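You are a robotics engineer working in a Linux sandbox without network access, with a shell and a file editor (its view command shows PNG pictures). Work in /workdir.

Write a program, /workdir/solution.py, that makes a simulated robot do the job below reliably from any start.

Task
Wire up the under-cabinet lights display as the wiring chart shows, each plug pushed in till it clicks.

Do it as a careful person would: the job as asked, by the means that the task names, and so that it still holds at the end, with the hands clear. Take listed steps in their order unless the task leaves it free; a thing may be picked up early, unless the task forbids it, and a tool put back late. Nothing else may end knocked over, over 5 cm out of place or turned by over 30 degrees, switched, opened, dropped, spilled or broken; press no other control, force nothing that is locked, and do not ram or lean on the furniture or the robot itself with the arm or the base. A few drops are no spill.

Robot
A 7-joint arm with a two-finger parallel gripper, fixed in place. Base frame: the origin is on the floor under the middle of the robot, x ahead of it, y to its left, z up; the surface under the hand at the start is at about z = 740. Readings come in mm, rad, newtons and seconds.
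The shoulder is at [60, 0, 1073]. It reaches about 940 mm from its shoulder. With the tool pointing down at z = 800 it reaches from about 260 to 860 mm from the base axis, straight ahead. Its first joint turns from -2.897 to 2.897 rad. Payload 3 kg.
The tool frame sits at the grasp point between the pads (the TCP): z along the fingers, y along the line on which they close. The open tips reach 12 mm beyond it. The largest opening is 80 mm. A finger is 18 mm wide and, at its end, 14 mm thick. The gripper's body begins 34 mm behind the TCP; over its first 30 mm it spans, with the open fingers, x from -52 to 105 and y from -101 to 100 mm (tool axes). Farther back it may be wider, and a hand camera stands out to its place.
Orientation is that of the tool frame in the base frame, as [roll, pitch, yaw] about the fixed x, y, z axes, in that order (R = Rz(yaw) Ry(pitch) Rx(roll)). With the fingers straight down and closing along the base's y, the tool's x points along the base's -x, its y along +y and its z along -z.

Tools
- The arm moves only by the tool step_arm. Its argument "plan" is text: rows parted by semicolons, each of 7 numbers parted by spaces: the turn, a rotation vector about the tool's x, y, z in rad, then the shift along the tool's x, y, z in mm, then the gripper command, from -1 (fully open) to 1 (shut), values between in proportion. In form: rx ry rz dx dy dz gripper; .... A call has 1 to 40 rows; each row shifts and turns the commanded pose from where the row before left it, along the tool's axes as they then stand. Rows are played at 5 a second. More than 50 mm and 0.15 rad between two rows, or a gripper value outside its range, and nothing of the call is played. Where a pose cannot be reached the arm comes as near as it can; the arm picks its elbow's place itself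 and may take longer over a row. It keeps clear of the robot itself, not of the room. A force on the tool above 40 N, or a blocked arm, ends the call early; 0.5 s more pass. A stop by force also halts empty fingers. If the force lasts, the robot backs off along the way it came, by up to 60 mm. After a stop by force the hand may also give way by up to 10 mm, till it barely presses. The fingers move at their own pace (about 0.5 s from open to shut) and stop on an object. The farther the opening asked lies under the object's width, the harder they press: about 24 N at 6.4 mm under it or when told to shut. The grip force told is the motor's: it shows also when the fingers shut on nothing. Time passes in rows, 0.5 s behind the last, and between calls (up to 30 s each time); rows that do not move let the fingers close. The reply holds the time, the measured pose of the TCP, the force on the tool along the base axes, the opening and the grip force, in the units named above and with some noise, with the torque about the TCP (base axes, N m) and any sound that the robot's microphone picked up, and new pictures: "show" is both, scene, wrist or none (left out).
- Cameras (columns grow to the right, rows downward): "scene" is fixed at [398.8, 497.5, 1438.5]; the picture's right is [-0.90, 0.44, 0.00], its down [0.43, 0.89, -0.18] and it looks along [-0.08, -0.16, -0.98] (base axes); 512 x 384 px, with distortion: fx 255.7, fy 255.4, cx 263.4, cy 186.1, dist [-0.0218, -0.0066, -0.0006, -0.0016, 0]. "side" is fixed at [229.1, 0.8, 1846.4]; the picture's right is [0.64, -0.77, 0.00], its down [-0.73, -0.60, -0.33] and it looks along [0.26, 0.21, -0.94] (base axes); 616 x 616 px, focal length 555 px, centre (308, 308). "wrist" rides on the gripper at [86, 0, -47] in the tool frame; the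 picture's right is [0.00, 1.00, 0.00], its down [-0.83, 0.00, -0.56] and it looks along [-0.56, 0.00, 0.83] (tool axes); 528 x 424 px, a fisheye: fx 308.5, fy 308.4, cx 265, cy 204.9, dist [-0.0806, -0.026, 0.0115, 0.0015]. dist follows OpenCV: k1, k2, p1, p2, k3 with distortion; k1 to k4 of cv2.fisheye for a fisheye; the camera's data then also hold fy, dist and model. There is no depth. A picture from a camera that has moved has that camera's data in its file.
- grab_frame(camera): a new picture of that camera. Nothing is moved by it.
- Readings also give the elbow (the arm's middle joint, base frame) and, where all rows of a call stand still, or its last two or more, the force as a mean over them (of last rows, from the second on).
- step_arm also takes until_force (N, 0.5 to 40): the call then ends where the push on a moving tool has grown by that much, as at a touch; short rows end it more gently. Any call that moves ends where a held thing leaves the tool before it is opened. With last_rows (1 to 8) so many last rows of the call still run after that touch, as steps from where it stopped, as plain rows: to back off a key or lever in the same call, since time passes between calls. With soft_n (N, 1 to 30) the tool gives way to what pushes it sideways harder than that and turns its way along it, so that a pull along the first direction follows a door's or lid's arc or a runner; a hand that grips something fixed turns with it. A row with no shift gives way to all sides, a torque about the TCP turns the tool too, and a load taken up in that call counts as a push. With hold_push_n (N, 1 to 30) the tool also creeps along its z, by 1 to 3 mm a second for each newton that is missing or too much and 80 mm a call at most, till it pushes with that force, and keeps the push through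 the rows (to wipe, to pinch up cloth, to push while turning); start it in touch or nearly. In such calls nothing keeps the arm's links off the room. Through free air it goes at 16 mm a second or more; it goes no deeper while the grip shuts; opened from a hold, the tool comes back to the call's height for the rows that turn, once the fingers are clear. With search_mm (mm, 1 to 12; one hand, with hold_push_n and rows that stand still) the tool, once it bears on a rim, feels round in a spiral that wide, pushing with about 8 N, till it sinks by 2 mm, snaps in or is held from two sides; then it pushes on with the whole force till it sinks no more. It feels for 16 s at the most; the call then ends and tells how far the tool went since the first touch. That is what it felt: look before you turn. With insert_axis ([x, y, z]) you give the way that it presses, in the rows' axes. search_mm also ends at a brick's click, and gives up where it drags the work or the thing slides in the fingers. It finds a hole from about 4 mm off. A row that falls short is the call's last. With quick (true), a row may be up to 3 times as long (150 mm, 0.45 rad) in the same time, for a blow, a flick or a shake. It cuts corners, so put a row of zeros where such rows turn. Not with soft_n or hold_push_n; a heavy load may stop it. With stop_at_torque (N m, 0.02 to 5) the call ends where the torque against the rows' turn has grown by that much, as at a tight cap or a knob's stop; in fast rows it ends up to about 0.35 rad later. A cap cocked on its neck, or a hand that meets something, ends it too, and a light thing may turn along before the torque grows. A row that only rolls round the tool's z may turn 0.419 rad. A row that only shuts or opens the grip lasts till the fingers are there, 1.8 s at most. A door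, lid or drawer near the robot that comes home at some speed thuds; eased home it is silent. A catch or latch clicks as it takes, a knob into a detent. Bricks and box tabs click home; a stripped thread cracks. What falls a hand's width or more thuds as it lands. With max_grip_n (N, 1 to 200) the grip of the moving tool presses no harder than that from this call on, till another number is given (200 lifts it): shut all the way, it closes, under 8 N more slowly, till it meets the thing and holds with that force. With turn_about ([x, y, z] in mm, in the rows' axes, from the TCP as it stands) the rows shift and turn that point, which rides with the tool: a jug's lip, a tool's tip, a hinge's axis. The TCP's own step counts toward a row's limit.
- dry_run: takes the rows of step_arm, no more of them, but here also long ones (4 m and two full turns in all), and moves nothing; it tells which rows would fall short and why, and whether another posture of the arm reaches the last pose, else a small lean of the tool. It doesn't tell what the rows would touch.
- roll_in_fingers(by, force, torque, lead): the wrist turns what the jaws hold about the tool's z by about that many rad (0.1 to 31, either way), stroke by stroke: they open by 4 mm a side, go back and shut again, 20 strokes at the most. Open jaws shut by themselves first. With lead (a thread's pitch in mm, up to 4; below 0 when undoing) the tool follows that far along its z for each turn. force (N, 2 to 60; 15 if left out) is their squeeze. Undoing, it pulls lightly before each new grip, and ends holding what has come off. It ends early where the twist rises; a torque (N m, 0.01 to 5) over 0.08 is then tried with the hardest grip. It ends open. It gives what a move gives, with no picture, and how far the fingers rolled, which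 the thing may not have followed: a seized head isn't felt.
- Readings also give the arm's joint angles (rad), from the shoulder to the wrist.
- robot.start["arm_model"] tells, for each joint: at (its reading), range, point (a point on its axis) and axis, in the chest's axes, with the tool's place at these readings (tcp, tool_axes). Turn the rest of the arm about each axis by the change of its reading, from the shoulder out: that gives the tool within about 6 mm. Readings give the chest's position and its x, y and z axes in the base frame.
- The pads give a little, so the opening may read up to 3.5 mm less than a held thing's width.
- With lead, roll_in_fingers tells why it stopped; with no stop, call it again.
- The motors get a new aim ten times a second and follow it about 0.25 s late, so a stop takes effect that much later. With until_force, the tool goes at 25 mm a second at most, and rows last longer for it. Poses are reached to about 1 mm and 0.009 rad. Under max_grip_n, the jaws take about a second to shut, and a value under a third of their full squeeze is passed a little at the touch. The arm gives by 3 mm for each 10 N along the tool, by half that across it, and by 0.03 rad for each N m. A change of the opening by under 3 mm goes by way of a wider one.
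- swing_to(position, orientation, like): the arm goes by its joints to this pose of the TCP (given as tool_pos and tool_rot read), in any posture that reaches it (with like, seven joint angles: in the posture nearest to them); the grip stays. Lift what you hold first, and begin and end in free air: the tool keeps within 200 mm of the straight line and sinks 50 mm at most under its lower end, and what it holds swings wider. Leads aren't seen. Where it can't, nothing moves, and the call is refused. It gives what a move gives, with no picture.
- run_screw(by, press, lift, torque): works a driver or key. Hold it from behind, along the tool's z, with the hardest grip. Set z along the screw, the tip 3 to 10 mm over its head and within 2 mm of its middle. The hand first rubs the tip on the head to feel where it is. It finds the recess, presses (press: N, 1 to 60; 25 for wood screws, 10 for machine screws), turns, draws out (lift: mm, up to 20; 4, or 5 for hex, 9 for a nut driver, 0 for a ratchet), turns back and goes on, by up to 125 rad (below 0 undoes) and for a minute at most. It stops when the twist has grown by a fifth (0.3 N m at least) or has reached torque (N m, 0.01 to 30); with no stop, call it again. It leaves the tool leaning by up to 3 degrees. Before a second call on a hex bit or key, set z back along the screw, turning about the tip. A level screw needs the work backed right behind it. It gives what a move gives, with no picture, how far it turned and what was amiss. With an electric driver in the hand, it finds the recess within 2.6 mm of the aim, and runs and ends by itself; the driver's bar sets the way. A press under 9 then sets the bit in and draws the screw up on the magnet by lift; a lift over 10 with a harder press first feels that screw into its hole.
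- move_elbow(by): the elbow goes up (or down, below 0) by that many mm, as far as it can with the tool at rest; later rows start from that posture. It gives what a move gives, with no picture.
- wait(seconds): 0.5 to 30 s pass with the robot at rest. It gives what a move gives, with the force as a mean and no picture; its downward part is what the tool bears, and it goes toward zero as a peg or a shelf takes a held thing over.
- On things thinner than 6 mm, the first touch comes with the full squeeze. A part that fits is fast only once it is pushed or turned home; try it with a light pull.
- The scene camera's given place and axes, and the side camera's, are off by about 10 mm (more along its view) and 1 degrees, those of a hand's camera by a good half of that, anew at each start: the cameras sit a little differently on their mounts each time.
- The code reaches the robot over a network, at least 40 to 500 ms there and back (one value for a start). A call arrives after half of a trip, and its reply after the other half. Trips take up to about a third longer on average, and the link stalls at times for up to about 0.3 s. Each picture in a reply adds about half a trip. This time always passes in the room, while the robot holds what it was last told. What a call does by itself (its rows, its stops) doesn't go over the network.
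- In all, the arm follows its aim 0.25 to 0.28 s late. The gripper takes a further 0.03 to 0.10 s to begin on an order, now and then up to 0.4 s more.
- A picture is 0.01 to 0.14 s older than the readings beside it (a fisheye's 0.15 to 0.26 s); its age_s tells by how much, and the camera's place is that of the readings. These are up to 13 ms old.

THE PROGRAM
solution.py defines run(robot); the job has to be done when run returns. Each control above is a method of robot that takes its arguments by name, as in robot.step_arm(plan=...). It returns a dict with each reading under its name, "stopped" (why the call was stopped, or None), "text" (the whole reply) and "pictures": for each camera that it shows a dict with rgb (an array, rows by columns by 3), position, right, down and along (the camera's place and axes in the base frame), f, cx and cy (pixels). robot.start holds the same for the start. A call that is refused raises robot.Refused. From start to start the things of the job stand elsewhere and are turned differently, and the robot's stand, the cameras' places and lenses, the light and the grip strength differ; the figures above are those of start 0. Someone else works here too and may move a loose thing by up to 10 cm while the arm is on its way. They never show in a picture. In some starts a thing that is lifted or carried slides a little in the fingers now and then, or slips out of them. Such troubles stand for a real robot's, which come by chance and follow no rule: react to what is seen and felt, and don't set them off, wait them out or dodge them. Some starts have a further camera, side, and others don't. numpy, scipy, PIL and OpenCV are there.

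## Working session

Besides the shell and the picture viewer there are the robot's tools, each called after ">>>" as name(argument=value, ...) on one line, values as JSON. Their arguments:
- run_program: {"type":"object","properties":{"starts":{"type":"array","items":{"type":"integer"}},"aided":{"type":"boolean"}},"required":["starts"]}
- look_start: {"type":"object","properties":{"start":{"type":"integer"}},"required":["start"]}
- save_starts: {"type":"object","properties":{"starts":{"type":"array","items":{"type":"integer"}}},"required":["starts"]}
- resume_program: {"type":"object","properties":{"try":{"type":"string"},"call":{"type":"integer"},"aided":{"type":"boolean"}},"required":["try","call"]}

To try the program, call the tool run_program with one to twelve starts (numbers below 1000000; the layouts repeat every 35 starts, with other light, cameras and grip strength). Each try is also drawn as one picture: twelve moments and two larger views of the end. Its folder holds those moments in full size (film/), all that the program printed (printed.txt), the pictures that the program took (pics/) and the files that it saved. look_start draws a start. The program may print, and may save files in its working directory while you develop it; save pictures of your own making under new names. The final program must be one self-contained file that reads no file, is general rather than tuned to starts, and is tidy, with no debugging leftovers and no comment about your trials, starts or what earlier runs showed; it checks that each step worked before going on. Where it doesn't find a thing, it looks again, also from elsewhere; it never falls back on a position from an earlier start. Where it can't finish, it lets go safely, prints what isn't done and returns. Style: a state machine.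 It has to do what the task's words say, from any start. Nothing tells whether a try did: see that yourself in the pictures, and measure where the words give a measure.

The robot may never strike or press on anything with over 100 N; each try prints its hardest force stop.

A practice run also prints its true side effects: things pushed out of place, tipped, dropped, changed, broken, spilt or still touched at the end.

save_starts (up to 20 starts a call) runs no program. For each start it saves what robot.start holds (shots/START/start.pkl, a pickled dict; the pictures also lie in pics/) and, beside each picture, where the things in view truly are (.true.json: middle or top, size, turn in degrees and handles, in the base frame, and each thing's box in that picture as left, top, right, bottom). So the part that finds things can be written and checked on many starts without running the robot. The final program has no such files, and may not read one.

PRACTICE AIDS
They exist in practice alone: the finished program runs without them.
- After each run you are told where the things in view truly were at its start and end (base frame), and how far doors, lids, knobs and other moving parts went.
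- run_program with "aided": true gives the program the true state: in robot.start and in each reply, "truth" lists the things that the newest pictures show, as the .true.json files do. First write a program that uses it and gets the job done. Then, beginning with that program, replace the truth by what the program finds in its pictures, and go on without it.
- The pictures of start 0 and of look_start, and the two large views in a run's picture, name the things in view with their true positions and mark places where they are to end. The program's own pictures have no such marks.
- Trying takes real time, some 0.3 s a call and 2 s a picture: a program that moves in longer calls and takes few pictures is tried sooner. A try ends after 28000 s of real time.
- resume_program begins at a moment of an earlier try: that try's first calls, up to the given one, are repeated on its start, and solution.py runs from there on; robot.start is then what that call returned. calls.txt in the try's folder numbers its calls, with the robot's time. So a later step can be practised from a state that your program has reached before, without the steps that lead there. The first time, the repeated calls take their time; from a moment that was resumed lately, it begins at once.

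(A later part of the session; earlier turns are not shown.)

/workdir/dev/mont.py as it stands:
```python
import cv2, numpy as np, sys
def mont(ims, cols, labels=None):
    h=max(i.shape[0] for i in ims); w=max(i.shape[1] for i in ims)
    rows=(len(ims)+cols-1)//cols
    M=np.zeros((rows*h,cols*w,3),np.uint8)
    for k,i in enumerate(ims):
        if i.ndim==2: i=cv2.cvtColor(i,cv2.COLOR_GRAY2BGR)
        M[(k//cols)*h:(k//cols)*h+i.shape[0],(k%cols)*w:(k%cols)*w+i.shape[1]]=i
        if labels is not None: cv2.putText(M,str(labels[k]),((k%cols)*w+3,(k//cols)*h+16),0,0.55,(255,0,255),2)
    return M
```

```bash
cd /workdir && cat src/e_arm.py src/f_plan.py
```

```text
# ---------------------------------------------------------------- the arm

SHOULDER = np.array([60.0, 0.0, 1073.0])
WRIST_LENGTH, WRIST_OFFSET = 207.0, 88.0
SPAN_EASY, SPAN_LIMITS = (250.0, 670.0), (205.0, 708.0)     # from the shoulder to the wrist
TWIST_EASY, TWIST_LIMITS = (-1.9, 3.0), (-2.5, 3.35)        # the hand's heading less the arm's bearing
TRAVEL_Z = 125.0
OPEN = 80.0


class Trouble(Exception):
    """A step did not work out; the state machine decides what follows."""


def excess(value, easy, limits):
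    """0 within the easy range, 1 at the limits."""
    return max(0.0, (easy[0] - value) / (easy[0] - limits[0]), (value - easy[1]) / (limits[1] - easy[1]))


class Arm:
    """The robot's controls, with poses expressed in a frame of choice."""

    def __init__(self, robot):
        self.robot = robot
        self.frame = Pose()
        self.mount = Pose()
        self.opening = OPEN
        self.clicked = False
        self.read(robot.start)
        self.aim = self.pose

    def read(self, reply):
        measured = Pose(reply["tool_pos"], Rotation.from_euler("xyz", reply["tool_rot"]).as_matrix())
        self.pose = self.frame.inverse() * measured
        self.width = reply["gripper_width"]
        self.joints = np.array(reply["joint angles"])
        self.clicked |= any(sound in str(reply.get("heard")) for sound in ("snap", "click"))

    def use_frame(self, frame):
        change = frame.inverse() * self.frame
        self.frame, self.pose, self.aim = frame, change * self.pose, change * self.aim

    def look(self, camera="wrist"):
        picture = self.robot.grab_frame(camera=camera)["pictures"][camera]
        return View(picture, self.frame, self.mount if camera == "wrist" else None, self.pose, self.width)

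    # What the arm can reach.

    @property
    def shoulder(self):
        return self.frame.into(SHOULDER)

    def bearing(self, point):
        d = np.asarray(point) - self.shoulder
        return np.arctan2(d[1], d[0])

    def twist(self, pose):
        mid = np.mean(TWIST_LIMITS)
        return wrap(heading_of(pose) - self.bearing(pose.p) - mid) + mid

    def span(self, pose):
        wrist = pose.out((0, 0, -WRIST_LENGTH))
        return np.hypot(apart(wrist, self.shoulder) - WRIST_OFFSET, wrist[2] - self.shoulder[2])

    def strain(self, pose):
        """0 for a pose in easy reach, above 1 for one out of reach."""
        return np.hypot(excess(self.span(pose), SPAN_EASY, SPAN_LIMITS),
                        excess(self.twist(pose), TWIST_EASY, TWIST_LIMITS))

    def eased(self, pose):
        """The pose, leaning about the TCP as far as is needed to keep the wrist in easy reach."""
        span = self.span(pose)
        lean = np.clip((np.clip(span, *SPAN_EASY) - span) / WRIST_LENGTH, -0.4, 0.45)
        return Pose(pose.p, turn(level(self.bearing(pose.p) + np.pi / 2) * lean) @ pose.R)

    def reaches(self, poses):
        stride = -(-len(poses) // 39)
        try:
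            return not self.robot.dry_run(plan=self.plan(poses[::-1][::stride][::-1])).get("would fall short")
        except self.robot.Refused:
            return False

    # Moving.

    def between(self, start, end, step=35.0, swing=0.13):
        """Poses along a straight line; the hand turns the way round that the wrist's range allows."""
        spin = self.twist(end) - self.twist(start) + wrap(self.bearing(end.p) - self.bearing(start.p))
        lean = Rotation.from_matrix(start.R.T @ turn(-UP * spin) @ end.R).as_rotvec()
        count = int(max(1, np.ceil(np.linalg.norm(end.p - start.p) / step),
                        np.ceil((abs(spin) + np.linalg.norm(lean)) / swing)))
        return [Pose(start.p + (end.p - start.p) * s, turn(UP * spin * s) @ start.R @ turn(lean * s))
                for s in np.arange(1, count + 1) / count]

    def route(self, stops, start=None, step=35.0, swing=0.13):
        """Evenly paced poses, one a row, through the stops."""
        poses = [start or self.aim]
        for stop in stops:
            poses += self.between(poses[-1], stop, step, swing)
        return poses[1:]

    def plan(self, poses):
        rows, last = [], self.aim
        for pose in poses:
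            step = last.inverse() * pose
            rows.append([*Rotation.from_matrix(step.R).as_rotvec(), *step.p, 1 - 2 * self.opening / OPEN])
            last = pose
        return "; ".join(" ".join(f"{value:.5f}" for value in row) for row in rows)

    def play(self, poses, **options):
        """Goes through the poses, one a row. Tells whether the stop that the options ask for ended it."""
        for first in range(0, len(poses), 40):
            part = poses[first:first + 40]
            reply = self.robot.step_arm(plan=self.plan(part), **options)
            self.read(reply)
            short = "out of reach" in reply["text"]
            self.aim = self.pose if reply["stopped"] or short or "hold_push_n" in options else part[-1]
            if reply["stopped"]:
                if not options:
                    raise Trouble(reply["stopped"])
                return True
            if short and not options:
                if np.linalg.norm(self.pose.p - part[-1].p) > 30:
                    raise Trouble("the arm fell short of its aim")
                rest = poses[first + 40:]
                return self.play(self.route(rest)) if rest else False
        return False

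    def move(self, *stops, rest=0, **pace):
        poses = self.route(stops, **pace)
        self.play(poses + poses[-1:] * rest)

    def feel(self, by, force, step=4.0):
        """Shifts the hand until it meets a force. Tells whether it met one."""
        return self.play(self.route([self.aim.shifted(by)], step=step), until_force=force)

    def settle(self, pose, within):
        """Corrects the aim until the measured pose is the wanted one."""
        for _ in range(3):
            error = pose.p - self.pose.p
            if np.linalg.norm(error) < within and np.allclose(pose.R, self.aim.R, atol=0.01):
                return
            self.move(Pose(self.aim.p + (0.8 if np.linalg.norm(error) < 3 else 1.0) * error, pose.R), step=10)
        if np.linalg.norm(pose.p - self.pose.p) > 2.5 or not np.allclose(pose.R, self.pose.R, atol=0.05):
            raise Trouble("the arm fell short of its aim")

    def open_to(self, opening):
        self.opening = opening
        self.play([self.aim])

    def straighten(self):
        """Brings the arm into its plain posture, with the elbow up, at the same pose of the hand."""
        base = self.frame * self.aim
        plain = [wrap(self.bearing(self.aim.p) + self.frame.yaw), 0.1, 0.0, 2.4, 0.0, 0.6, -self.twist(self.aim)]
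        try:
            self.read(self.robot.swing_to(position=base.p.tolist(), like=[float(angle) for angle in plain],
                                          orientation=Rotation.from_matrix(base.R).as_euler("xyz").tolist()))
            self.aim = self.pose
        except self.robot.Refused:
            pass


# ---------------------------------------------------------------- planning ways and grips

PLUG_WIDTH = 2 * PLUG_HALF[1]
PLUG_HANDLE = Pose((-2.0, 0, 0))    # where the pads take a plug
GRIP_TILT = 0.12
HOVER = 35.0
CARRY_Z = 95.0
STAND_OFF = 19.0                    # a plug's distance from its seat when the push begins
LEAD_REACH = 235.0                  # how far a lead's plugs may be from one another


@dataclass
class Grip:
    """A way to take a lead, by its plug or by the cable behind it."""
    tool: Pose
    opening: float
    thickness: float
    plug: Pose          # where the plug is once the fingers have shut
    for_socket: bool    # whether the plug can be pushed in with this grip
    cost: float = 0.0

    def tool_for(self, plug):
        return plug * self.plug.inverse() * self.tool


def make_grip(plug, handle=None, skew=0.0, tilt=GRIP_TILT, gap=1.2, reverse=False):
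    """A grip on the plug, or on a handle on its cable, with the fingertips a gap above the table.

    A skewed grip turns the lead into line with the pads as they shut.
    """
    thickness = 2 * CABLE_RADIUS if handle else PLUG_WIDTH
    place = handle or plug * PLUG_HANDLE
    heading = place.yaw + skew + np.pi * reverse
    z = 12 * np.cos(tilt) + 9 * abs(np.sin(tilt)) + max(gap, place.p[2] - thickness / 2 + min(gap, 1.2))
    tool = hand(place.p - level(heading) * (z - place.p[2]) * np.tan(tilt), heading, tilt).at_height(z)
    opening = max(thickness, 9.0) / np.cos(skew) + 18 * abs(np.tan(skew)) + 8
    return Grip(tool, opening, thickness, plug.turned(skew, place.p), not handle and not reverse and tilt > 0)


class Planner:
    """Finds ways and grips that are in the arm's reach and keep the hand off the room."""

    def __init__(self, arm, room):
        self.arm, self.room = arm, room

    def lofty(self, stops):
        """Stops along a level way, kept away from the robot's base and leaning into easy reach."""
        arm, eased = self.arm, []
        for pose in [stops[0]] + arm.route(stops[1:], stops[0], step=70, swing=0.5):
            least = min(285.0, *(apart(end.p, arm.shoulder) + apart(end.p, pose.p) for end in (stops[0], stops[-1])))
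            outward = max(0.0, least - apart(pose.p, arm.shoulder))
            eased.append(arm.eased(pose.shifted(outward * level(arm.bearing(pose.p)))))
        return eased

    def is_clear(self, start, poses, opening):
        """Whether a way keeps off the room; it may be as tight as its ends only near them."""
        ends = [(end, self.room.clearance(end, opening)) for end in (start, poses[-1])]
        for pose in poses:
            need = min([8.0] + [min(room, 3.0) - 1.5 for end, room in ends if apart(end.p, pose.p) < 40])
            if self.room.clearance(pose, opening) < need:
                return False
        return True

    def ways(self, start, goal, opening, via=(), height=TRAVEL_Z, **pace):
        """Clear ways up, across and down to a goal, the most direct first."""
        for front, rise, upright in itertools.product((None, -20.0, -90.0), (0.0, 30.0), (0.0, 50.0)):
            z = height + rise
            up, down = (pose.at_height(max(pose.p[2], z)) for pose in (start, goal))
            across = [pose.at_height(z) for pose in via]
            if front is not None:
                first, last = (Pose((pose.p[0], min(pose.p[1], front), min(pose.p[2], z + 50)), pose.R)
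                               for pose in (up, down))
                across = [first, *across, last]
            ends = [[pose.at_height(min(pose.p[2] + upright, z))] if upright and pose.p[2] < z else []
                    for pose in (start, goal)]
            poses = self.arm.route(ends[0] + self.lofty([up, *across, down]) + ends[1] + [goal], start, **pace)
            if self.is_clear(start, poses, opening):
                yield poses

    def viewpoints(self, point, height):
        """Poses of the hand whose camera looks down on a point from a height, the best first."""
        point, choices = np.array([point[0], point[1], height]), []
        bearing = self.arm.bearing(point)
        for spin, tilt, back in itertools.product((0, 0.6, -0.6, 1.2, -1.2, 1.8), (-0.5, -0.3, -0.1),
                                                  (0, 40, -40, 80, 140)):
            tool = hand((0, 0, 0), FACING + spin, tilt)
            tool = tool.shifted(point - back * level(bearing) - tool.out((86, 0, -47)))
            choices.append((abs(spin) + 5 * tilt + abs(back) / 25 + 6 * self.arm.strain(tool), tool))
        for _, tool in sorted(choices, key=lambda choice: choice[0]):
            if self.arm.strain(tool) < 0.5 and self.room.clearance(tool, OPEN) > 15:
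                yield tool

    def carry_ways(self, grip, socket, partner, start):
        """Ways that bring a held plug before its socket.

        With its partner still loose, the lead is first drawn clear of the display's end and then
        along the front, so that the partner comes to rest where the hand can get at it.
        """
        goal = grip.tool_for(seated_pose(socket, STAND_OFF))
        x, y = grip.plug.p[:2]
        stops = []
        if partner is not None:
            side = 1.0 if grip.plug.out((-100, 0, 0))[0] > SOCKET_X[socket] else -1.0
            if max(y, partner.p[1]) > -35 and abs(x - DISPLAY_MID) > 180:
                x = DISPLAY_MID + np.sign(x - DISPLAY_MID) * 395
                stops += [(x, min(y, 60), FACING * (1 + side)), (x, -165, FACING * (1 + side))]
            if side * (x - SOCKET_X[socket]) > 70:
                stops.append((SOCKET_X[socket] + 30 * side, -125, FACING + 1.1 * side))
            stops.append((SOCKET_X[socket], -75, FACING))
        else:
            stops += [(x, min(y, -50), grip.plug.yaw), (SOCKET_X[socket], -50, FACING)]
        via = [grip.tool_for(plug_pose(x, y, 0, yaw)) for x, y, yaw in stops]
        return self.ways(start, goal, grip.thickness, via, CARRY_Z, step=18, swing=0.1)

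    def clutter(self, top, others, colour, grip, place):
        """How much of other leads lies between the open pads and under the fingertips, and whether a plug does."""
        half, heading = grip.opening / 2, heading_of(grip.tool)
        across = np.arange(-half - 15.5, half + 15.6)
        points = grid(place.p, level(heading), level(heading + np.pi / 2), np.arange(-11, 11.1), across)
        aside = abs(place.into(points)[..., 1]) > grip.thickness / 2 + 4
        paint = np.maximum(top.lookup(others, points), top.lookup(top.lines[colour], points) * aside) > 0.55
        solid = ndimage.binary_erosion(paint, np.ones((8, 8))).any()
        return paint[abs(across) < half].sum(), paint[abs(across) >= half].sum(), solid

    def rate(self, top, others, colour, plug, handle, skew, tilt, reverse=False):
        """The grip with its cost, or None if it cannot be made."""
        grip = make_grip(plug, handle, skew, tilt, -1.0 if handle else 1.2, reverse)
        strain = max(self.arm.strain(grip.tool), self.arm.strain(grip.tool.shifted(HOVER * UP)))
        between, under, solid = self.clutter(top, others, colour, grip, handle or plug * PLUG_HANDLE)
        if strain > 1 or solid or (handle and between + under > 12):
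            return None
        if between + under > 12:
            grip = make_grip(plug, handle, skew, tilt, 2 * CABLE_RADIUS + 0.8, reverse)
            grip.cost = 2.0 + between / 8
        clearance = min(self.room.clearance(grip.tool.shifted(z * UP), grip.opening) for z in (0, HOVER))
        grip.cost += 7 * skew ** 2 + 4 * abs(tilt - GRIP_TILT) + 5 * strain ** 2 + max(0.0, 9 - clearance) / 3
        return grip if clearance > 2.5 else None

    def socket_grips(self, top, colour, plug, socket):
        """Grips with which the plug can go into its socket, the best first."""
        others, grips = top.others(colour), []
        for skew, tilt in itertools.product((0, 0.2, -0.2, 0.37, -0.37, 0.55, -0.55), (0.04, GRIP_TILT, 0.22, 0.33)):
            grip = self.rate(top, others, colour, plug, None, skew, tilt)
            if grip:
                strain = self.arm.strain(grip.tool_for(seated_pose(socket, STAND_OFF)))
                grip.cost += 5 * strain ** 2
                fits = self.room.clearance(grip.tool_for(seated_pose(socket)), PLUG_WIDTH) > -1
                if fits and strain < 1 and grip.cost < 9:
                    grips.append(grip)
        return sorted(grips, key=lambda grip: grip.cost)

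    def shifting_grips(self, top, colour, plug):
        """Grips with which the plug can at least be moved to a better place, the best first."""
        others, grips = top.others(colour), []
        handles = [(0, None)] + list(enumerate(top.cable(colour, plug)))[3:34:3]
        for (run, handle), reverse in itertools.product(handles, (False, True)):
            for skew, tilt in itertools.product((0, 0.3, -0.3, 0.55, -0.55), (-0.55, -0.3, 0.0, 0.3)):
                if not handle or tilt > -0.5:
                    grip = self.rate(top, others, colour, plug, handle, skew, tilt, reverse)
                    if grip:
                        grip.cost += run / 5
                        grips.append(grip)
        return sorted(grips, key=lambda grip: grip.cost)

    def resting_places(self, top, colour, grip, anchor, least_shift):
        """Bare places near the gripped plug where it is easy to take, the best first."""
        bare = top.table * (top.others(colour) < 0.5)
        around = grid((0, 0, 0), (1, 0, 0), (0, 1, 0), np.arange(-36, 31, 2.0), np.arange(-32, 33, 2.0))
        shifts = [reach * level(a) for reach in (30, 55, 80, 110, 145) for a in np.arange(12) * np.pi / 6]
        places = []
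        for shift, spin in itertools.product([np.zeros(3)] + shifts, (0, 0.35, -0.35, 0.7, -0.7, 1.2, -1.2)):
            plug = grip.plug.turned(spin, grip.tool.p).shifted(shift)
            tool = make_grip(plug.at_height(PLUG_HALF[2])).tool
            strain = self.arm.strain(tool.shifted(HOVER * UP))
            taut = anchor is not None and apart(plug.p, anchor) > LEAD_REACH
            if np.linalg.norm(shift) >= least_shift and not taut and strain < 0.6:
                litter = 1 - top.lookup(bare, plug.out(around)).mean()
                places.append((np.linalg.norm(shift) / 40 + 1.5 * abs(spin) + 4 * strain + 60 * litter, plug, tool))
        for cost, plug, tool in sorted(places, key=lambda place: place[0]):
            if cost < 25 and self.arm.strain(grip.tool_for(plug)) < 1 and self.room.clearance(tool, 24) > 14:
                yield plug

    def shifting_way(self, grip, plug, start):
        """A low, straight way on which a gripped plug comes just above a new place, or None."""
        low = 12 * UP
        stops = [start.at_height(max(start.p[2], (grip.tool.p + low)[2])), grip.tool_for(plug).shifted(low)]
        poses = self.arm.route(stops, start, step=12, swing=0.08)
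        held = grip.tool.inverse() * grip.plug
        ends = np.array([(pose * held).out([(PLUG_TIP, 0, 0), (0, 0, 0)]) for pose in [start] + poses])
        room = self.room.distance(ends).min(1)
        clear = room.min() > min(room[0], 8.0) - 2 and self.room.clearance(grip.tool_for(plug), grip.opening) > 4
        return poses if clear and self.is_clear(start, poses, grip.thickness) else None
```

```bash
cd /workdir && cat src/g_job.py; cat dev/wrap.py
```

```text
# ---------------------------------------------------------------- the state machine

class State(Enum):
    FIND_DISPLAY = auto()
    MEASURE_DISPLAY = auto()
    READ_CHART = auto()
    NEXT_LEAD = auto()
    FIND_PLUG = auto()
    CHOOSE_GRIP = auto()
    TAKE = auto()
    SHIFT = auto()
    CARRY = auto()
    PUSH_IN = auto()
    LAY_DOWN = auto()
    CHECK_SOCKETS = auto()
    TAKE_IN_SOCKET = auto()
    RECOVER = auto()
    FINISH = auto()
    DONE = auto()


FRONT_VIEWS = [     # place, turn, tilt and roll of the hand for measuring the display's face
    ((250, -70, 125), 0.0, 0.0, 0.0), ((250, -60, 130), 0.0, 0.0, 0.4), ((150, -70, 120), -0.6, 0.0, 0.0),
    ((150, -70, 120), 0.6, 0.0, 0.0), ((250, -60, 130), 0.0, 0.0, -0.4), ((370, -70, 120), 0.6, 0.0, 0.0),
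    ((370, -70, 120), -0.6, 0.0, 0.0), ((496, -45, 90), 0.0, 0.15, 0.0), ((430, -45, 90), 0.0, 0.15, 0.0),
    ((364, -45, 90), 0.0, 0.1, 0.0), ((250, -70, 70), 0.0, -0.25, 0.0)]
SURVEY_SPOTS = [(600, -90), (630, 80), (-110, -90), (-140, 80), (110, -100), (370, -100),
                (-150, 230), (640, 230), (-260, -60), (750, -60)]
SURVEY_HEIGHT, CLOSE_HEIGHT = 270.0, 215.0
HOME = hand((DISPLAY_MID, -10, 190), FACING)
SETBACKS_PER_TURN, MOST_SETBACKS = 4, 12


class Job:
    """Each state is a method that returns the next state, or raises Trouble, which leads to RECOVER."""

    def __init__(self, robot):
        self.robot = robot
        self.arm = Arm(robot)
        self.room = Room([])
        self.planner = Planner(self.arm, self.room)
        self.front_views = []
        self.wiring = {}            # colour -> its left and right socket
        self.surveys = {}           # spot -> the latest view of it
        self.setbacks = Counter()   # per colour
        self.unchecked = []         # sockets that are to be looked at
        self.all_checked = False
        self.colour = self.socket = self.plug = self.partner = None
        self.top = self.grip = self.resting_place = None
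        self.holding = self.shift_first = False

    def run(self):
        state = State.FIND_DISPLAY
        while state is not State.DONE:
            try:
                state = getattr(self, state.name.lower())()
            except (Trouble, self.robot.Refused) as trouble:
                print(f"{state.name}: {trouble}")
                self.setbacks[self.colour] += 1
                stuck = self.setbacks[self.colour] > MOST_SETBACKS + 3
                state = State.DONE if state is State.FINISH else State.FINISH if stuck else State.RECOVER
        self.report()

    def report(self):
        missing = [f"{len(self.open_sockets(colour))} of the {colour} lead's plugs"
                   for colour in self.wiring if self.open_sockets(colour)]
        if not self.wiring:
            print("Not done: the display or its chart could not be made out, so nothing is plugged in.")
        elif missing:
            print("Not done: still to be plugged in are " + ", ".join(missing) + ".")
        else:
            print("Done: all leads are plugged in as the chart shows.")

    # Helpers of the states.

    def open_sockets(self, colour):
        return [socket for socket in self.wiring[colour] if socket not in self.room.filled]

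    def anchor(self):
        """Where the present lead is already plugged in, or None."""
        return next((socket_point(s) for s in self.wiring[self.colour] if s in self.room.filled), None)

    def use_display(self, display):
        self.arm.use_frame(display)
        self.room.cameras = [display.into(picture["position"])
                             for name, picture in self.robot.start["pictures"].items() if name != "wrist"]

    def follow(self, ways, then=(), rest=1):
        """Goes the first of some ways that is in reach, together with what is then to come."""
        for poses in itertools.islice(ways, 3):
            if self.arm.reaches(poses + list(then)):
                self.arm.play(poses + poses[-1:] * rest)
                return True
        return False

    def travel(self, goal, then=(), rest=1):
        opening = max(self.arm.opening, self.arm.width)
        return self.follow(self.planner.ways(self.arm.aim, goal, opening), then, rest)

    def is_contorted(self):
        return abs(self.arm.joints[2]) > 1.3 or abs(self.arm.joints[1] * np.sin(self.arm.joints[2])) > 0.6

    def go_home(self):
        if not self.travel(self.arm.eased(HOME)):
            self.arm.move(*self.planner.lofty([self.arm.aim.at_height(HOME.p[2]), HOME]), step=15)
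        if self.is_contorted():
            self.arm.straighten()

    def look_down(self, point, height):
        """A map of the table around a point."""
        if self.is_contorted():
            self.go_home()
        for _ in range(2):
            for tool in itertools.islice(self.planner.viewpoints(point, height), 3):
                if self.travel(tool, rest=0):
                    self.arm.open_to(OPEN)
                    return TopView(self.arm.look(), self.room)
            self.go_home()
            height = CLOSE_HEIGHT
        raise Trouble("found no way to a viewpoint")

    def let_go(self, opening, back=0.0):
        self.arm.open_to(opening)
        self.holding = False
        self.arm.move(self.arm.aim.shifted((0, -back, HOVER)), step=12)

    def check_hold(self):
        if not self.grip.thickness - 3.2 < self.arm.width < self.grip.thickness + 1.0:
            self.holding = False
            raise Trouble("the fingers do not hold the lead as they should")

    def sightings(self):
        """Places where a loose plug of the present colour may lie, looking further afield as they are used up."""
        anchor = self.anchor()
        if self.plug is not None:
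            yield self.plug.p
        if anchor is not None:
            yield anchor + (130 * np.sign(SOCKET_X[self.open_sockets(self.colour)[0]] - anchor[0]), -85, 0)

        def promise(spot):
            if anchor is not None:
                return -apart(spot, anchor)
            seen = [(top.lines[self.colour] * (apart(top.points, spot) < 130)).sum() for top in self.surveys.values()]
            return max(seen, default=0) + 100 * (spot not in self.surveys)

        spots = list(SURVEY_SPOTS)
        while spots:
            spot = max(spots, key=promise)
            spots.remove(spot)
            self.surveys[spot] = self.look_down(spot, SURVEY_HEIGHT)
            plugs = self.surveys[spot].plugs(self.colour, 0.6)
            for plug in sorted(plugs[:2], key=lambda plug: plug.p[1]) + plugs[2:]:
                yield plug.p

    def pick_end(self, plugs):
        """Chooses the plug and its socket so that the lead's loop opens toward the display without a twist."""
        sockets = self.open_sockets(self.colour)
        if len(sockets) == 1:
            self.plug, self.partner, self.socket = plugs[0], None, sockets[0]
        elif len(plugs) == 1:
            cable = self.top.cable(self.colour, plugs[0])
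            bend = wrap(np.diff([frame.yaw for frame in cable])).sum()
            self.plug, self.partner, self.socket = plugs[0], cable[-1], sockets[int(bend < 0)]
        else:
            a, b = plugs[:2]
            ends = [a, b] if np.cross(a.R[:, 0] + b.R[:, 0], a.p - b.p)[2] > 0 else [b, a]
            first = int(a.out((-100, 0, 0))[0] < SOCKET_X[sockets].mean())
            self.plug, self.partner, self.socket = ends[first], ends[1 - first], sockets[first]

    # The states.

    def find_display(self):
        """Finds the display roughly with the fixed cameras, then with the hand's camera from above."""
        arm = self.arm
        arm.use_frame(Pose())
        match, display = max((display_from_above(arm.look(camera)) for camera in self.robot.start["pictures"]
                              if camera == "scene" or self.setbacks[None]), key=lambda found: found[0])
        if match < 0.7:
            self.setbacks[None] += 1
            bearing = 0.7 * (self.setbacks[None] % 3 - 1)
            arm.move(hand(SHOULDER + 430 * level(bearing), bearing, -0.1).at_height(arm.aim.p[2]), rest=1, step=15)
            return State.FIND_DISPLAY if self.setbacks[None] < MOST_SETBACKS else State.DONE
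        self.use_display(display)
        if not self.travel(arm.eased(hand((DISPLAY_MID, -40, 235), FACING, -0.15))):
            raise Trouble("found no way to the display")
        arm.use_frame(Pose())
        closer_match, closer = display_from_above(arm.look())
        self.use_display(closer if closer_match > 0.7 else display)
        return State.MEASURE_DISPLAY

    def measure_display(self):
        """Sights the sockets from many sides; that fixes the display and the seat of the hand's camera."""
        arm, display = self.arm, self.arm.frame
        views, sightings, error = [], [], np.inf
        for place, spin, tilt, roll in FRONT_VIEWS:
            arm.move(arm.eased(hand(place, FACING + spin, tilt, roll)), rest=2)
            views.append(arm.look())
            view, tool = views[-1], arm.frame * arm.pose
            view.place(Pose(), arm.mount)
            view.tool = tool
            if len(sightings) < 4:
                match, display = display_from_front(view, display)
                if match < 1.5:
                    raise Trouble("the display's sockets are not where they were expected")
            for socket in range(len(SOCKET_X)):
                point = spot_socket(view, display, socket, 10)
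                if point is not None:
                    sightings.append((view, socket, view.project(point)))
            if sightings:
                display, arm.mount, error = fit_display_and_mount(sightings, display)
            self.use_display(display)
        if len(sightings) < 20 or error > 0.6:
            arm.mount = Pose()
            raise Trouble("the display could not be measured")
        for view in views:
            view.place(display, arm.mount)
            view.tool = display.inverse() * view.tool
        self.front_views = views
        return State.READ_CHART

    def read_chart(self):
        places = [(DISPLAY_MID, 30, 235), (DISPLAY_MID + 70, 10, 210), (DISPLAY_MID - 70, 10, 210)]
        for place in places:
            if not self.travel(hand(place, FACING, 0.35), rest=2):
                continue
            view = self.arm.look()
            match, chart = find_chart(view)
            if match > 0.5:
                self.room.chart = chart
                self.wiring = wiring_on_chart(view, chart, self.front_views)
                if self.wiring:
                    return State.NEXT_LEAD
                if len(places) < 5:
                    places.append(chart.out((40, -100, 235)))
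        raise Trouble("the chart could not be read")

    def next_lead(self):
        """Works from the middle outward; a lead that gives trouble waits until the others have had their turn."""
        def rank(colour):
            return (self.setbacks[colour] // SETBACKS_PER_TURN, len(self.open_sockets(colour)),
                    abs(SOCKET_X[list(self.wiring[colour])].mean() - SOCKET_X[4:].mean()))

        left = [c for c in self.wiring if self.open_sockets(c) and self.setbacks[c] < MOST_SETBACKS]
        if not left:
            if self.all_checked:
                return State.FINISH
            self.unchecked, self.all_checked = sorted(self.room.filled), True
            return State.CHECK_SOCKETS
        colour = min(left, key=rank)
        if colour != self.colour:
            self.colour, self.plug, self.shift_first = colour, None, False
        self.all_checked = False
        return State.FIND_PLUG

    def find_plug(self):
        for place in self.sightings():
            for _ in range(3):
                self.top = self.look_down(place, CLOSE_HEIGHT)
                plugs = self.top.plugs(self.colour, 0.68)
                if not plugs:
                    break
                self.pick_end(plugs)
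                if apart(self.plug.p, place) < 45:
                    return State.CHOOSE_GRIP
                place = self.plug.p
        self.plug = None
        self.setbacks[self.colour] += SETBACKS_PER_TURN - 1
        raise Trouble(f"found no loose {self.colour} plug")

    def choose_grip(self):
        """Brings the hand over a grip for the socket, or else over one to move the plug into the open."""
        planner = self.planner
        for_socket = planner.socket_grips(self.top, self.colour, self.plug, self.socket)[:5]

        def choices():
            for grip in [] if self.shift_first else for_socket:
                yield grip, None
            for grip in planner.shifting_grips(self.top, self.colour, self.plug)[:12]:
                places = planner.resting_places(self.top, self.colour, grip, self.anchor(), 25)
                for place in itertools.islice(places, 25):
                    if planner.shifting_way(grip, place, grip.tool):
                        yield grip, place
                        break
            for grip in for_socket if self.shift_first else []:
                yield grip, None

        for self.grip, self.resting_place in choices():
            hover = self.grip.tool.shifted(HOVER * UP)
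            if self.resting_place:
                onward = planner.shifting_way(self.grip, self.resting_place, self.grip.tool)
            else:
                onward = next(planner.carry_ways(self.grip, self.socket, self.partner, hover), None)
            self.arm.opening = self.grip.opening
            if onward and self.follow(planner.ways(self.arm.aim, hover, self.grip.opening), [self.grip.tool] + onward):
                return State.TAKE
        raise Trouble(f"found no grip on the {self.colour} lead")

    def take(self):
        arm, grip = self.arm, self.grip
        arm.settle(grip.tool.shifted(HOVER * UP), 0.9)
        view = arm.look()
        if grip.thickness == PLUG_WIDTH:
            if Outline(view, self.colour, self.plug).overlap(self.plug) < 0.4:
                raise Trouble("the plug is no longer where it was seen")
        touched = arm.feel(-HOVER * UP, 3.0)
        if touched:
            if arm.pose.p[2] > grip.tool.p[2] + 6:
                self.shift_first = not self.shift_first
                raise Trouble("the hand met something on its way down")
            arm.move(arm.aim.shifted(0.5 * UP))
        arm.open_to(0)
        self.holding = True
        grip.tool = arm.pose
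        grip.plug = grip.plug.shifted(-arm.pose.R[:, 1] * arm.pose.into(grip.plug.p)[1] * (grip.thickness == PLUG_WIDTH))
        self.check_hold()
        return State.SHIFT if self.resting_place else State.CARRY

    def shift(self):
        """Puts the held lead down with its plug at the resting place."""
        arm, grip = self.arm, self.grip
        self.setbacks[self.colour] += 1
        way = self.planner.shifting_way(grip, self.resting_place, arm.aim)
        if not way:
            raise Trouble("found no way to the resting place")
        arm.play(way)
        arm.feel((grip.tool.p[2] + 0.5 - arm.pose.p[2]) * UP, 2.5)
        self.let_go(grip.thickness + 9)
        self.plug, self.shift_first = self.resting_place, False
        return State.NEXT_LEAD

    def carry(self):
        arm = self.arm
        arm.move(arm.aim.shifted(HOVER * UP), step=12)
        if not self.follow(self.planner.carry_ways(self.grip, self.socket, self.partner, arm.aim), rest=0):
            raise Trouble("found no way to the socket")
        self.check_hold()
        arm.settle(self.grip.tool_for(seated_pose(self.socket, STAND_OFF)), 0.5)
        return State.PUSH_IN

    def push_in(self):
        """Pushes the plug in till it clicks; if it bears on the rim, feels round for the hole."""
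        arm = self.arm
        seat = self.grip.tool_for(seated_pose(self.socket))
        arm.clicked = False
        arm.feel((0, seat.p[1] + 7 - arm.pose.p[1], 0), 14.0, step=1.4)
        for width in (5, 10):
            self.check_hold()
            if not arm.clicked:
                arm.play([arm.aim] * 3, hold_push_n=18, search_mm=width, insert_axis=arm.aim.R[1].tolist())
        if not arm.clicked:
            self.check_hold()
            raise Trouble("the plug did not click in")
        self.room.filled.add(self.socket)
        self.unchecked, self.plug = [self.socket], None
        self.let_go(PLUG_WIDTH + 8, back=8)
        return State.CHECK_SOCKETS

    def lay_down(self):
        """Finds a bare place for the plug in the hand, so that it can be taken afresh."""
        arm, grip = self.arm, self.grip
        if self.room.distance((arm.pose * grip.tool.inverse() * grip.plug).out((PLUG_TIP, 0, 0))) < 12:
            arm.feel(-35 * level(heading_of(arm.aim)), 20.0)
        arm.move(arm.aim, rest=1)
        top = TopView(arm.look(), self.room)
        above = arm.pose * grip.tool.inverse() * grip.plug
        here = grip.plug.turned(above.yaw - grip.plug.yaw, grip.plug.p).shifted((*(above.p - grip.plug.p)[:2], 0))
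        grip.tool, grip.plug = grip.tool_for(here), here
        for place in itertools.islice(self.planner.resting_places(top, self.colour, grip, self.anchor(), 0), 25):
            way = self.planner.shifting_way(grip, place, arm.aim)
            if way and arm.reaches(way):
                self.resting_place = place
                return State.SHIFT
        arm.feel((grip.tool.p[2] + 0.5 - arm.pose.p[2]) * UP, 2.5)
        self.let_go(grip.thickness + 9)
        self.plug = here
        return State.NEXT_LEAD

    def check_sockets(self):
        """Looks from above whether the plugs sit home in their sockets."""
        top = None
        while self.unchecked:
            socket = self.unchecked[0]
            if top is None or abs(top.view.pose.p[0] - SOCKET_X[socket]) > 70:
                near = [SOCKET_X[s] for s in self.unchecked if abs(SOCKET_X[s] - SOCKET_X[socket]) < 110]
                top = self.look_down((np.mean(near), -10), CLOSE_HEIGHT)
            self.unchecked.pop(0)
            colour = next(colour for colour, sockets in self.wiring.items() if socket in sockets)
            out = standing_out(top.view, colour, socket)
            if out is None or out > 3.0:
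                print(f"The {colour} plug does not sit home in its socket.")
                self.room.filled.discard(socket)
                self.setbacks[colour] += 1
                if out is not None and self.setbacks[colour] < MOST_SETBACKS:
                    self.colour, self.socket, self.plug = colour, socket, seated_pose(socket, out)
                    return State.TAKE_IN_SOCKET
        return State.NEXT_LEAD

    def take_in_socket(self):
        """Takes a plug that sticks in its socket, to push it home."""
        arm = self.arm
        self.grip = make_grip(self.plug)
        arm.opening = self.grip.opening
        if not self.follow(self.planner.ways(arm.aim, self.grip.tool.shifted(HOVER * UP), arm.opening)):
            raise Trouble("found no way to the socket")
        if arm.feel(-HOVER * UP, 3.0):
            raise Trouble("the hand met something on its way down")
        arm.open_to(0)
        self.holding = True
        self.check_hold()
        return State.PUSH_IN

    def recover(self):
        """Puts down what the hand holds, brings the hand clear and starts the step afresh."""
        arm = self.arm
        if self.holding and arm.width > self.grip.thickness - 3.2:
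            self.holding = False
            return State.LAY_DOWN
        self.holding = False
        if arm.opening == 0:
            self.plug = Pose(arm.pose.p)
            arm.open_to(max(arm.width + 6, 20))
        if arm.pose.p[2] < CARRY_Z - HOVER:
            arm.feel(HOVER * UP, 15.0)
        self.go_home()
        if self.wiring:
            return State.NEXT_LEAD
        if self.setbacks[None] >= SETBACKS_PER_TURN:
            return State.FINISH
        return State.READ_CHART if self.front_views and self.setbacks[None] % 2 else State.FIND_DISPLAY

    def finish(self):
        if self.arm.opening == 0:
            self.arm.feel((15 - self.arm.pose.p[2]) * UP, 2.5)
            self.let_go(PLUG_WIDTH + 8)
        self.go_home()
        return State.DONE


def run(robot):
    Job(robot).run()

# ---- development wrapper
def run(robot):
    import pickle,time,sys,traceback,builtins
    np.set_printoptions(precision=1,suppress=True,linewidth=200)
    out=open('out.txt','w'); log={'views':[],'calls':[]}; tr=list(robot.start.get('truth',[])); cur=['']; T=[0]; last=[robot.start]; known={}
    def P(*a): builtins.print(*a,file=out,flush=True)
    globals()['print']=lambda *a: P('!!',*a)
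    def f(p): return 'None' if p is None else '(%.1f %.1f %.1f|%.0f %.0f)'%(*p.p,np.degrees(p.yaw),np.degrees(np.arcsin(p.R[2,0])))
    def true(c): return [plug_pose(*job.arm.frame.into(t['centre']),np.radians(t['yaw']+90)-job.arm.frame.yaw,np.radians(t['tilt']-90)) for t in tr if t['name']==f'{c} plug']
    class R:
        start=robot.start; Refused=robot.Refused
        def __getattr__(s,n):
            def call(**k):
                r=getattr(robot,n)(**k)
                if r.get('truth'): tr[:]=r['truth']
                if 'tool_pos' in r:
                    last[0]=r; T[0]=r['t']
                    log['calls'].append((cur[0],n,{a:b for a,b in k.items() if a!='plan'},{a:b for a,b in r.items() if a!='pictures'}))
                    if 'out of reach' in r['text']: P('   ~~ SHORT',[l for l in r['text'].split('\n') if 'out of reach' in l][0][:150])
                    if r['stopped'] and 'as was asked' not in r['stopped']: P('   ~~',r['stopped'][:90])
                    if r.get('heard') and r['heard']!='snap': P('   ~~ heard',r['heard'])
                    if 'search_mm' in k: P('   ~~ search',k['search_mm'],r.get('the tool went since the first touch'),r.get('heard'))
                    if n=='swing_to': P('   swing',np.array(r['joint angles']))
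                if n=='dry_run' and r.get('would fall short'): P('   ~~ dry',r['would fall short'][-150:][:150])
                if n=='grab_frame': log['views'].append((f'{cur[0]} {job.colour}',dict(last[0],truth=r.get('truth'),pictures=None),r['pictures'][k['camera']])); log.setdefault('filled',[]).append(set(job.room.filled))
                return r
            return call
    job=Job(R())
    def inhand():
        t=true(job.colour)
        if not t: return ''
        t=min(t,key=lambda p:np.linalg.norm(p.p-job.arm.pose.p)); return 'inhand '+f((job.arm.pose*job.grip.tool.inverse()*job.grip.plug).inverse()*t)
    def hook(name):
        g=getattr(job,name)
        def h():
            cur[0]=name; c0=time.process_time()
            try: s=g()
            except Exception:
                P(f'{T[0]:.0f} v{len(log["views"])-1} {name} FAILED {job.colour} at',f(job.arm.pose),job.arm.width,[f(p) for p in true(job.colour)],job.arm.joints); raise
            a=job.arm; x=''
            if name=='measure_display': x=f'{a.frame.p} {np.degrees(a.frame.yaw):.1f} mount {a.mount.p} sh {a.shoulder}'
            if name=='read_chart': x=f'{f(job.room.chart)} {job.wiring=={"black":(0,1),"green":(2,3),"red":(4,8),"yellow":(5,7),"blue":(6,9)}}'
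            if name=='find_plug':
                t=true(job.colour); x=f'{job.colour}->{job.socket} {f(job.plug)} partner {f(job.partner)}'
                if t: x+=' err '+f(job.plug.inverse()*min(t,key=lambda p:np.linalg.norm(p.p-job.plug.p)))
            if name=='choose_grip':
                G=job.grip; x=f'skew {wrap(G.plug.yaw-job.plug.yaw):.2f} tilt {np.arcsin(-G.tool.R[2,0]):.2f} z {G.tool.p[2]:.1f} cost {G.cost:.1f}'+(f' SHIFT th {G.thickness} at {G.tool.p} to {f(job.resting_place)}' if job.resting_place else '')
            if name in('take','carry'): x=f'w {a.width} {inhand()} q {a.joints}'
            if name=='push_in': x=str([f(p) for p in true(job.colour)])
            if name not in('next_lead','check_sockets','find_display'): P(f'{T[0]:.0f} v{len(log["views"])-1} {name} [{time.process_time()-c0:.0f}s] {x}')
            return s
        setattr(job,name,h)
    for s in State:
        if s is not State.DONE: hook(s.name.lower())
    try: job.run()
    except Exception: P('!! CRASH',traceback.format_exc())
    finally:
        log['D']=(job.arm.frame.p,job.arm.frame.R); log['mount']=(job.arm.mount.p,job.arm.mount.R); log['chart']=(job.room.chart.p,job.room.chart.R)
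        pickle.dump(log,open('log.pkl','wb'))
```

```bash
cd /workdir && cat dev/data.py dev/show.py; cut -c1-200 runs/011_start3/out.txt; ls runs/011_start3 runs/011_start3/film
```

```text
import sys,pickle,glob,time; sys.path.insert(0,'/workdir/dev')
import numpy as np
np.set_printoptions(precision=2,suppress=True,linewidth=170)
for _f in sorted(glob.glob('/workdir/src/*.py')): exec(compile(open(_f).read(),_f,'exec'))
from mont import mont
from cam import truth
def logs(pat):
    for f in sorted(glob.glob(f'/workdir/runs/{pat}/log.pkl'),key=lambda f:(f.split('/')[-2][:3],int(f.split('start')[-1].split('/')[0]))):
        L=pickle.load(open(f,'rb')); L['start']=int(f.split('start')[-1].split('/')[0]); L['Dp']=Pose(*L['D']); L['M']=Pose(*L['mount'])
        L['V']=[(t,r,View(p,L['Dp'],L['M'] if p.get('model')=='fisheye' else None)) for t,r,p in L['views']]
        for t,r,v in L['V']:
            v.tool=L['Dp'].inverse()*Pose(r['tool_pos'],Rotation.from_euler('xyz',r['tool_rot']).as_matrix()); v.width=r['gripper_width']
        yield L
def bgr(v): return np.clip(v[...,::-1],0,255).astype(np.uint8).copy()
import sys,glob; sys.path.insert(0,'/workdir/dev')
from mont import *
# show.py run slice cols scale
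run=glob.glob(f'/workdir/runs/{sys.argv[1]}*')[0]
f=sorted(glob.glob(run+'/pics/*.png'),key=lambda x:int(x.split('/')[-1].split('_')[0]))
a=sys.argv[2]
if ':' in a: f=eval(f'f[{a}]')
elif '-' in a:
    lo,hi=map(int,a.split('-')); f=[x for x in f if lo<=int(x.split('/')[-1].split('_')[0])<=hi]
else: f=[x for x in f if int(x.split('/')[-1].split('_')[0]) in map(int,a.split(','))]
s=float(sys.argv[4]) if len(sys.argv)>4 else 1
cv2.imwrite('/workdir/v/a.png',mont([cv2.resize(cv2.imread(x)[:424,:528] if 'side' not in x else cv2.resize(cv2.imread(x),(424,424)),None,fx=s,fy=s,interpolation=cv2.INTER_AREA if s<1 else cv2.INTER_CUBIC) for x in f],int(sys.argv[3]),[x.split('/')[-1].split('_')[0] for x in f]))
31 v12 measure_display [2s] [250.8 570.6 740.3] -45.0 mount [  0.   -2.8 -17.2] sh [ 268.8 -538.2  332.7]
35 v13 read_chart [1s] (349.0 175.0 0.0|1 0) True
44 v15 find_plug [1s] red->4 (608.2 53.4 6.5|-167 0) partner (591.6 123.4 6.4|-167 0) err (0.3 0.2 -0.8|-0 -0)
50 v15 choose_grip [0s] skew 0.00 tilt 0.12 z 14.2 cost 0.0
56 v16 take [0s] w 12.4 inhand (-0.0 0.5 0.2|-1 1) q [ 0.   0.9  0.2  1.5 -0.1  0.8 -2.3]
74 v16 carry [0s] w 12.4 inhand (-0.1 -0.7 -0.1|-0 1) q [ 0.8  0.4  0.   2.4 -0.2  0.2  0.2]
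80 v16 push_in [0s] ['(213.4 -15.0 44.7|90 0)', '(348.5 -82.1 5.7|57 0)']
87 v18 find_plug [0s] red->8 (348.2 -81.8 6.5|57 0) partner None err (-0.1 -0.4 -0.8|-0 -0)
92 v18 choose_grip [0s] skew 0.00 tilt 0.12 z 14.2 cost 0.0
98 v19 take [0s] w 12.3 inhand (-0.7 0.1 0.2|1 2) q [ 0.7  0.5 -0.1  2.5 -0.2  0.   0.6]
105 v19 carry [0s] w 12.3 inhand (-0.4 -0.2 0.8|0 1) q [ 0.3  0.5  0.1  2.4 -0.1  0.2 -0.3]
112 v19 push_in [0s] ['(213.4 -15.0 44.7|90 0)', '(430.5 -15.6 43.7|90 2)']
130 v23 find_plug [2s] yellow->7 (-9.4 -130.2 6.5|-25 -0) partner (21.3 -65.0 6.4|-24 0) err (0.2 -0.1 -0.8|-0 0)
137 v23 choose_grip [0s] skew 0.55 tilt 0.12 z 14.2 cost 2.5
142 v24 take [0s] w 12.3 inhand (2.8 -0.3 0.2|0 -1) q [ 1.9  0.6 -0.5  2.3  0.4  0.4  1.8]
155 v24 carry [0s] w 12.3 inhand (2.6 0.0 -0.2|0 -0) q [ 0.8  0.4 -0.2  2.4  0.4  0.2 -0.5]
160 v24 push_in [0s] ['(115.1 -35.6 5.7|145 0)', '(364.7 -14.9 44.7|90 1)']
171 v27 find_plug [1s] yellow->5 (115.1 -34.9 6.5|145 0) partner None err (-0.4 0.5 -0.8|-0 -0)
176 v27 choose_grip [1s] skew -0.30 tilt -0.00 z 11.0 cost 3.5 SHIFT th 4.0 at [184.9 -89.9  11. ] to (153.5 -70.8 6.5|88 0)
181 v28 take [0s] w 2.8 inhand (0.3 9.1 -0.8|8 -0) q [ 1.1  0.5 -0.1  2.5  0.2  0.2 -0.4]
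188 v28 shift [0s] 
192 v29 find_plug [0s] yellow->5 (146.8 -98.0 6.5|124 -0) partner None err (-0.4 0.1 -0.8|-0 0)
196 v29 choose_grip [0s] skew -0.20 tilt 0.12 z 14.2 cost 0.3
201 v30 take [0s] w 12.3 inhand (0.4 -0.0 0.2|0 0) q [ 1.2  0.5 -0.   2.5  0.6  0.1 -0.6]
209 v30 carry [0s] w 12.3 inhand (-0.5 -0.0 0.3|-0 -0) q [ 1.2  0.4 -0.3  2.4  0.6  0.2 -0.4]
215 v30 push_in [0s] ['(258.7 -15.0 44.7|90 0)', '(363.3 -16.3 44.7|87 0)']
226 v33 find_plug [1s] blue->6 (443.8 -190.6 6.5|-134 0) partner (366.3 -150.2 6.4|-136 -0) err (-0.4 1.0 -0.8|0 -0)
234 v33 choose_grip [0s] skew 0.00 tilt 0.12 z 14.2 cost 0.0
239 v34 take [0s] w 12.3 inhand (0.6 0.4 0.2|-1 -1) q [ 0.9  0.4 -0.4  2.6  0.7  0.3 -3.4]
250 v34 carry [0s] w 12.3 inhand (0.4 -0.0 -0.2|0 -1) q [ 1.5  0.5 -0.6  2.4  1.   0.4 -0.8]
257 v34 push_in [0s] ['(303.2 -15.7 44.7|90 -1)', '(340.1 -147.2 5.7|-171 0)']
267 v37 find_plug [1s] blue->9 (339.5 -146.3 6.4|-172 0) partner None err (-0.5 0.9 -0.8|1 -0)
273 v37 choose_grip [1s] skew 0.00 tilt -0.00 z 11.0 cost 1.7 SHIFT th 4.0 at [ 397.3 -147.9   11. ] to (339.5 -176.3 6.4|-172 0)
279 v38 take [0s] w 2.8 inhand (-0.7 -0.5 -0.8|3 -0) q [ 1.1  0.5 -0.4  2.6  0.9  0.2 -2.1]
284 v38 shift [0s] 
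290 v39 find_plug [0s] blue->9 (344.5 -151.7 6.4|163 0) partner None err (-0.7 0.2 -0.8|1 -0)
296 v39 choose_grip [0s] skew 0.00 tilt 0.12 z 17.8 cost 2.5
303 v40 take [0s] w 12.2 inhand (-0.2 -0.5 0.2|-0 -0) q [ 1.3  0.5 -0.5  2.6  1.2  0.4 -2.5]
311 v40 carry [0s] w 12.2 inhand (0.2 0.2 -0.6|1 -0) q [ 1.2  0.7 -0.8  2.2  1.1  0.6 -1.2]
317 v40 push_in [0s] ['(303.9 -15.0 44.7|90 0)', '(496.3 -14.9 44.7|90 0)']
341 v43 find_plug [1s] green->3 (5.6 173.3 6.4|34 0) partner (-34.4 233.1 6.3|34 0) err (-0.1 -1.2 -0.7|0 -0)
345 v43 choose_grip [0s] skew 0.00 tilt 0.12 z 14.2 cost 0.1
351 v44 take [0s] w 11.9 inhand (-0.3 -0.3 0.3|1 1) q [ 1.7  1.4 -0.9  1.1  0.9  1.   1. ]
370 v44 carry [0s] w 11.9 inhand (-0.1 0.6 -0.0|0 1) q [ 1.5  0.5 -0.4  2.4  0.6  0.3 -0.2]
377 v44 push_in [0s] ['(-31.9 -89.4 5.7|143 0)', '(168.2 -15.0 44.7|90 1)']
387 v47 find_plug [1s] green->2 (-32.3 -89.4 6.4|143 0) partner None err (-0.3 -0.3 -0.7|0 -0)
392 v47 choose_grip [0s] skew -0.20 tilt 0.12 z 14.2 cost 0.3
396 v48 take [0s] w 12.5 inhand (-0.3 -0.1 0.3|-0 -0) q [ 1.6  0.6 -0.2  2.3  0.5  0.2 -0.5]
403 v48 carry [0s] w 12.5 inhand (-0.6 0.5 -0.0|-0 -0) q [ 1.6  0.5 -0.4  2.3  0.6  0.3 -0.1]
410 v48 push_in [0s] ['(114.4 -15.1 44.7|90 0)', '(168.2 -15.0 44.7|90 1)']
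421 v51 find_plug [2s] black->0 (3.6 -65.5 6.5|122 0) partner (256.5 -135.1 6.5|44 0) err (-1.7 -0.5 -0.8|-2 -0)
427 v51 choose_grip [0s] skew -0.20 tilt 0.12 z 14.2 cost 2.1
433 v52 take [0s] w 12.2 inhand (-1.6 -0.2 0.2|-0 -1) q [ 1.6  0.6 -0.3  2.3  0.5  0.2 -0.2]
439 v52 carry [0s] w 12.2 inhand (-1.6 0.4 -0.1|0 -1) q [ 1.8  0.6 -0.5  2.2  0.5  0.4  0.2]
446 v52 push_in [0s] ['(1.3 -15.1 44.7|90 1)', '(267.2 -138.0 6.7|30 -2)']
456 v55 find_plug [1s] black->1 (265.8 -136.3 6.6|29 -0) partner None err (0.4 -2.2 0.0|1 -2)
462 v55 choose_grip [0s] skew 0.20 tilt 0.12 z 17.8 cost 2.3
468 v56 take [0s] w 12.3 inhand (-0.3 -0.2 1.0|0 -3) q [ 1.2  0.4 -0.3  2.7  0.3 -0.   0.7]
476 v56 carry [0s] w 12.3 inhand (-0.1 0.3 1.3|-0 -3) q [ 1.5  0.5 -0.2  2.3  0.2  0.3  0.2]
   ~~ stopped in row 3: it sank and bears again, or is held from two sides; the commanded pose i
   ~~ search 5 [4.6, 4.6, 0.2] snap
484 v56 push_in [0s] ['(1.3 -15.1 44.7|90 1)', '(64.9 -15.1 45.7|90 -2)']
504 v61 finish [0s] 
!! Done: all leads are plugged in as the chart shows.
runs/011_start3:
calls.txt
film
film.png
log.pkl
out.txt
pics
printed.txt
solution.py

runs/011_start3/film:
00_0s.png
01_17s.png
02_40s.png
03_66s.png
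04_92s.png
05_115s.png
06_170s.png
07_213s.png
08_268s.png
09_335s.png
10_423s.png
11_504s.png
```

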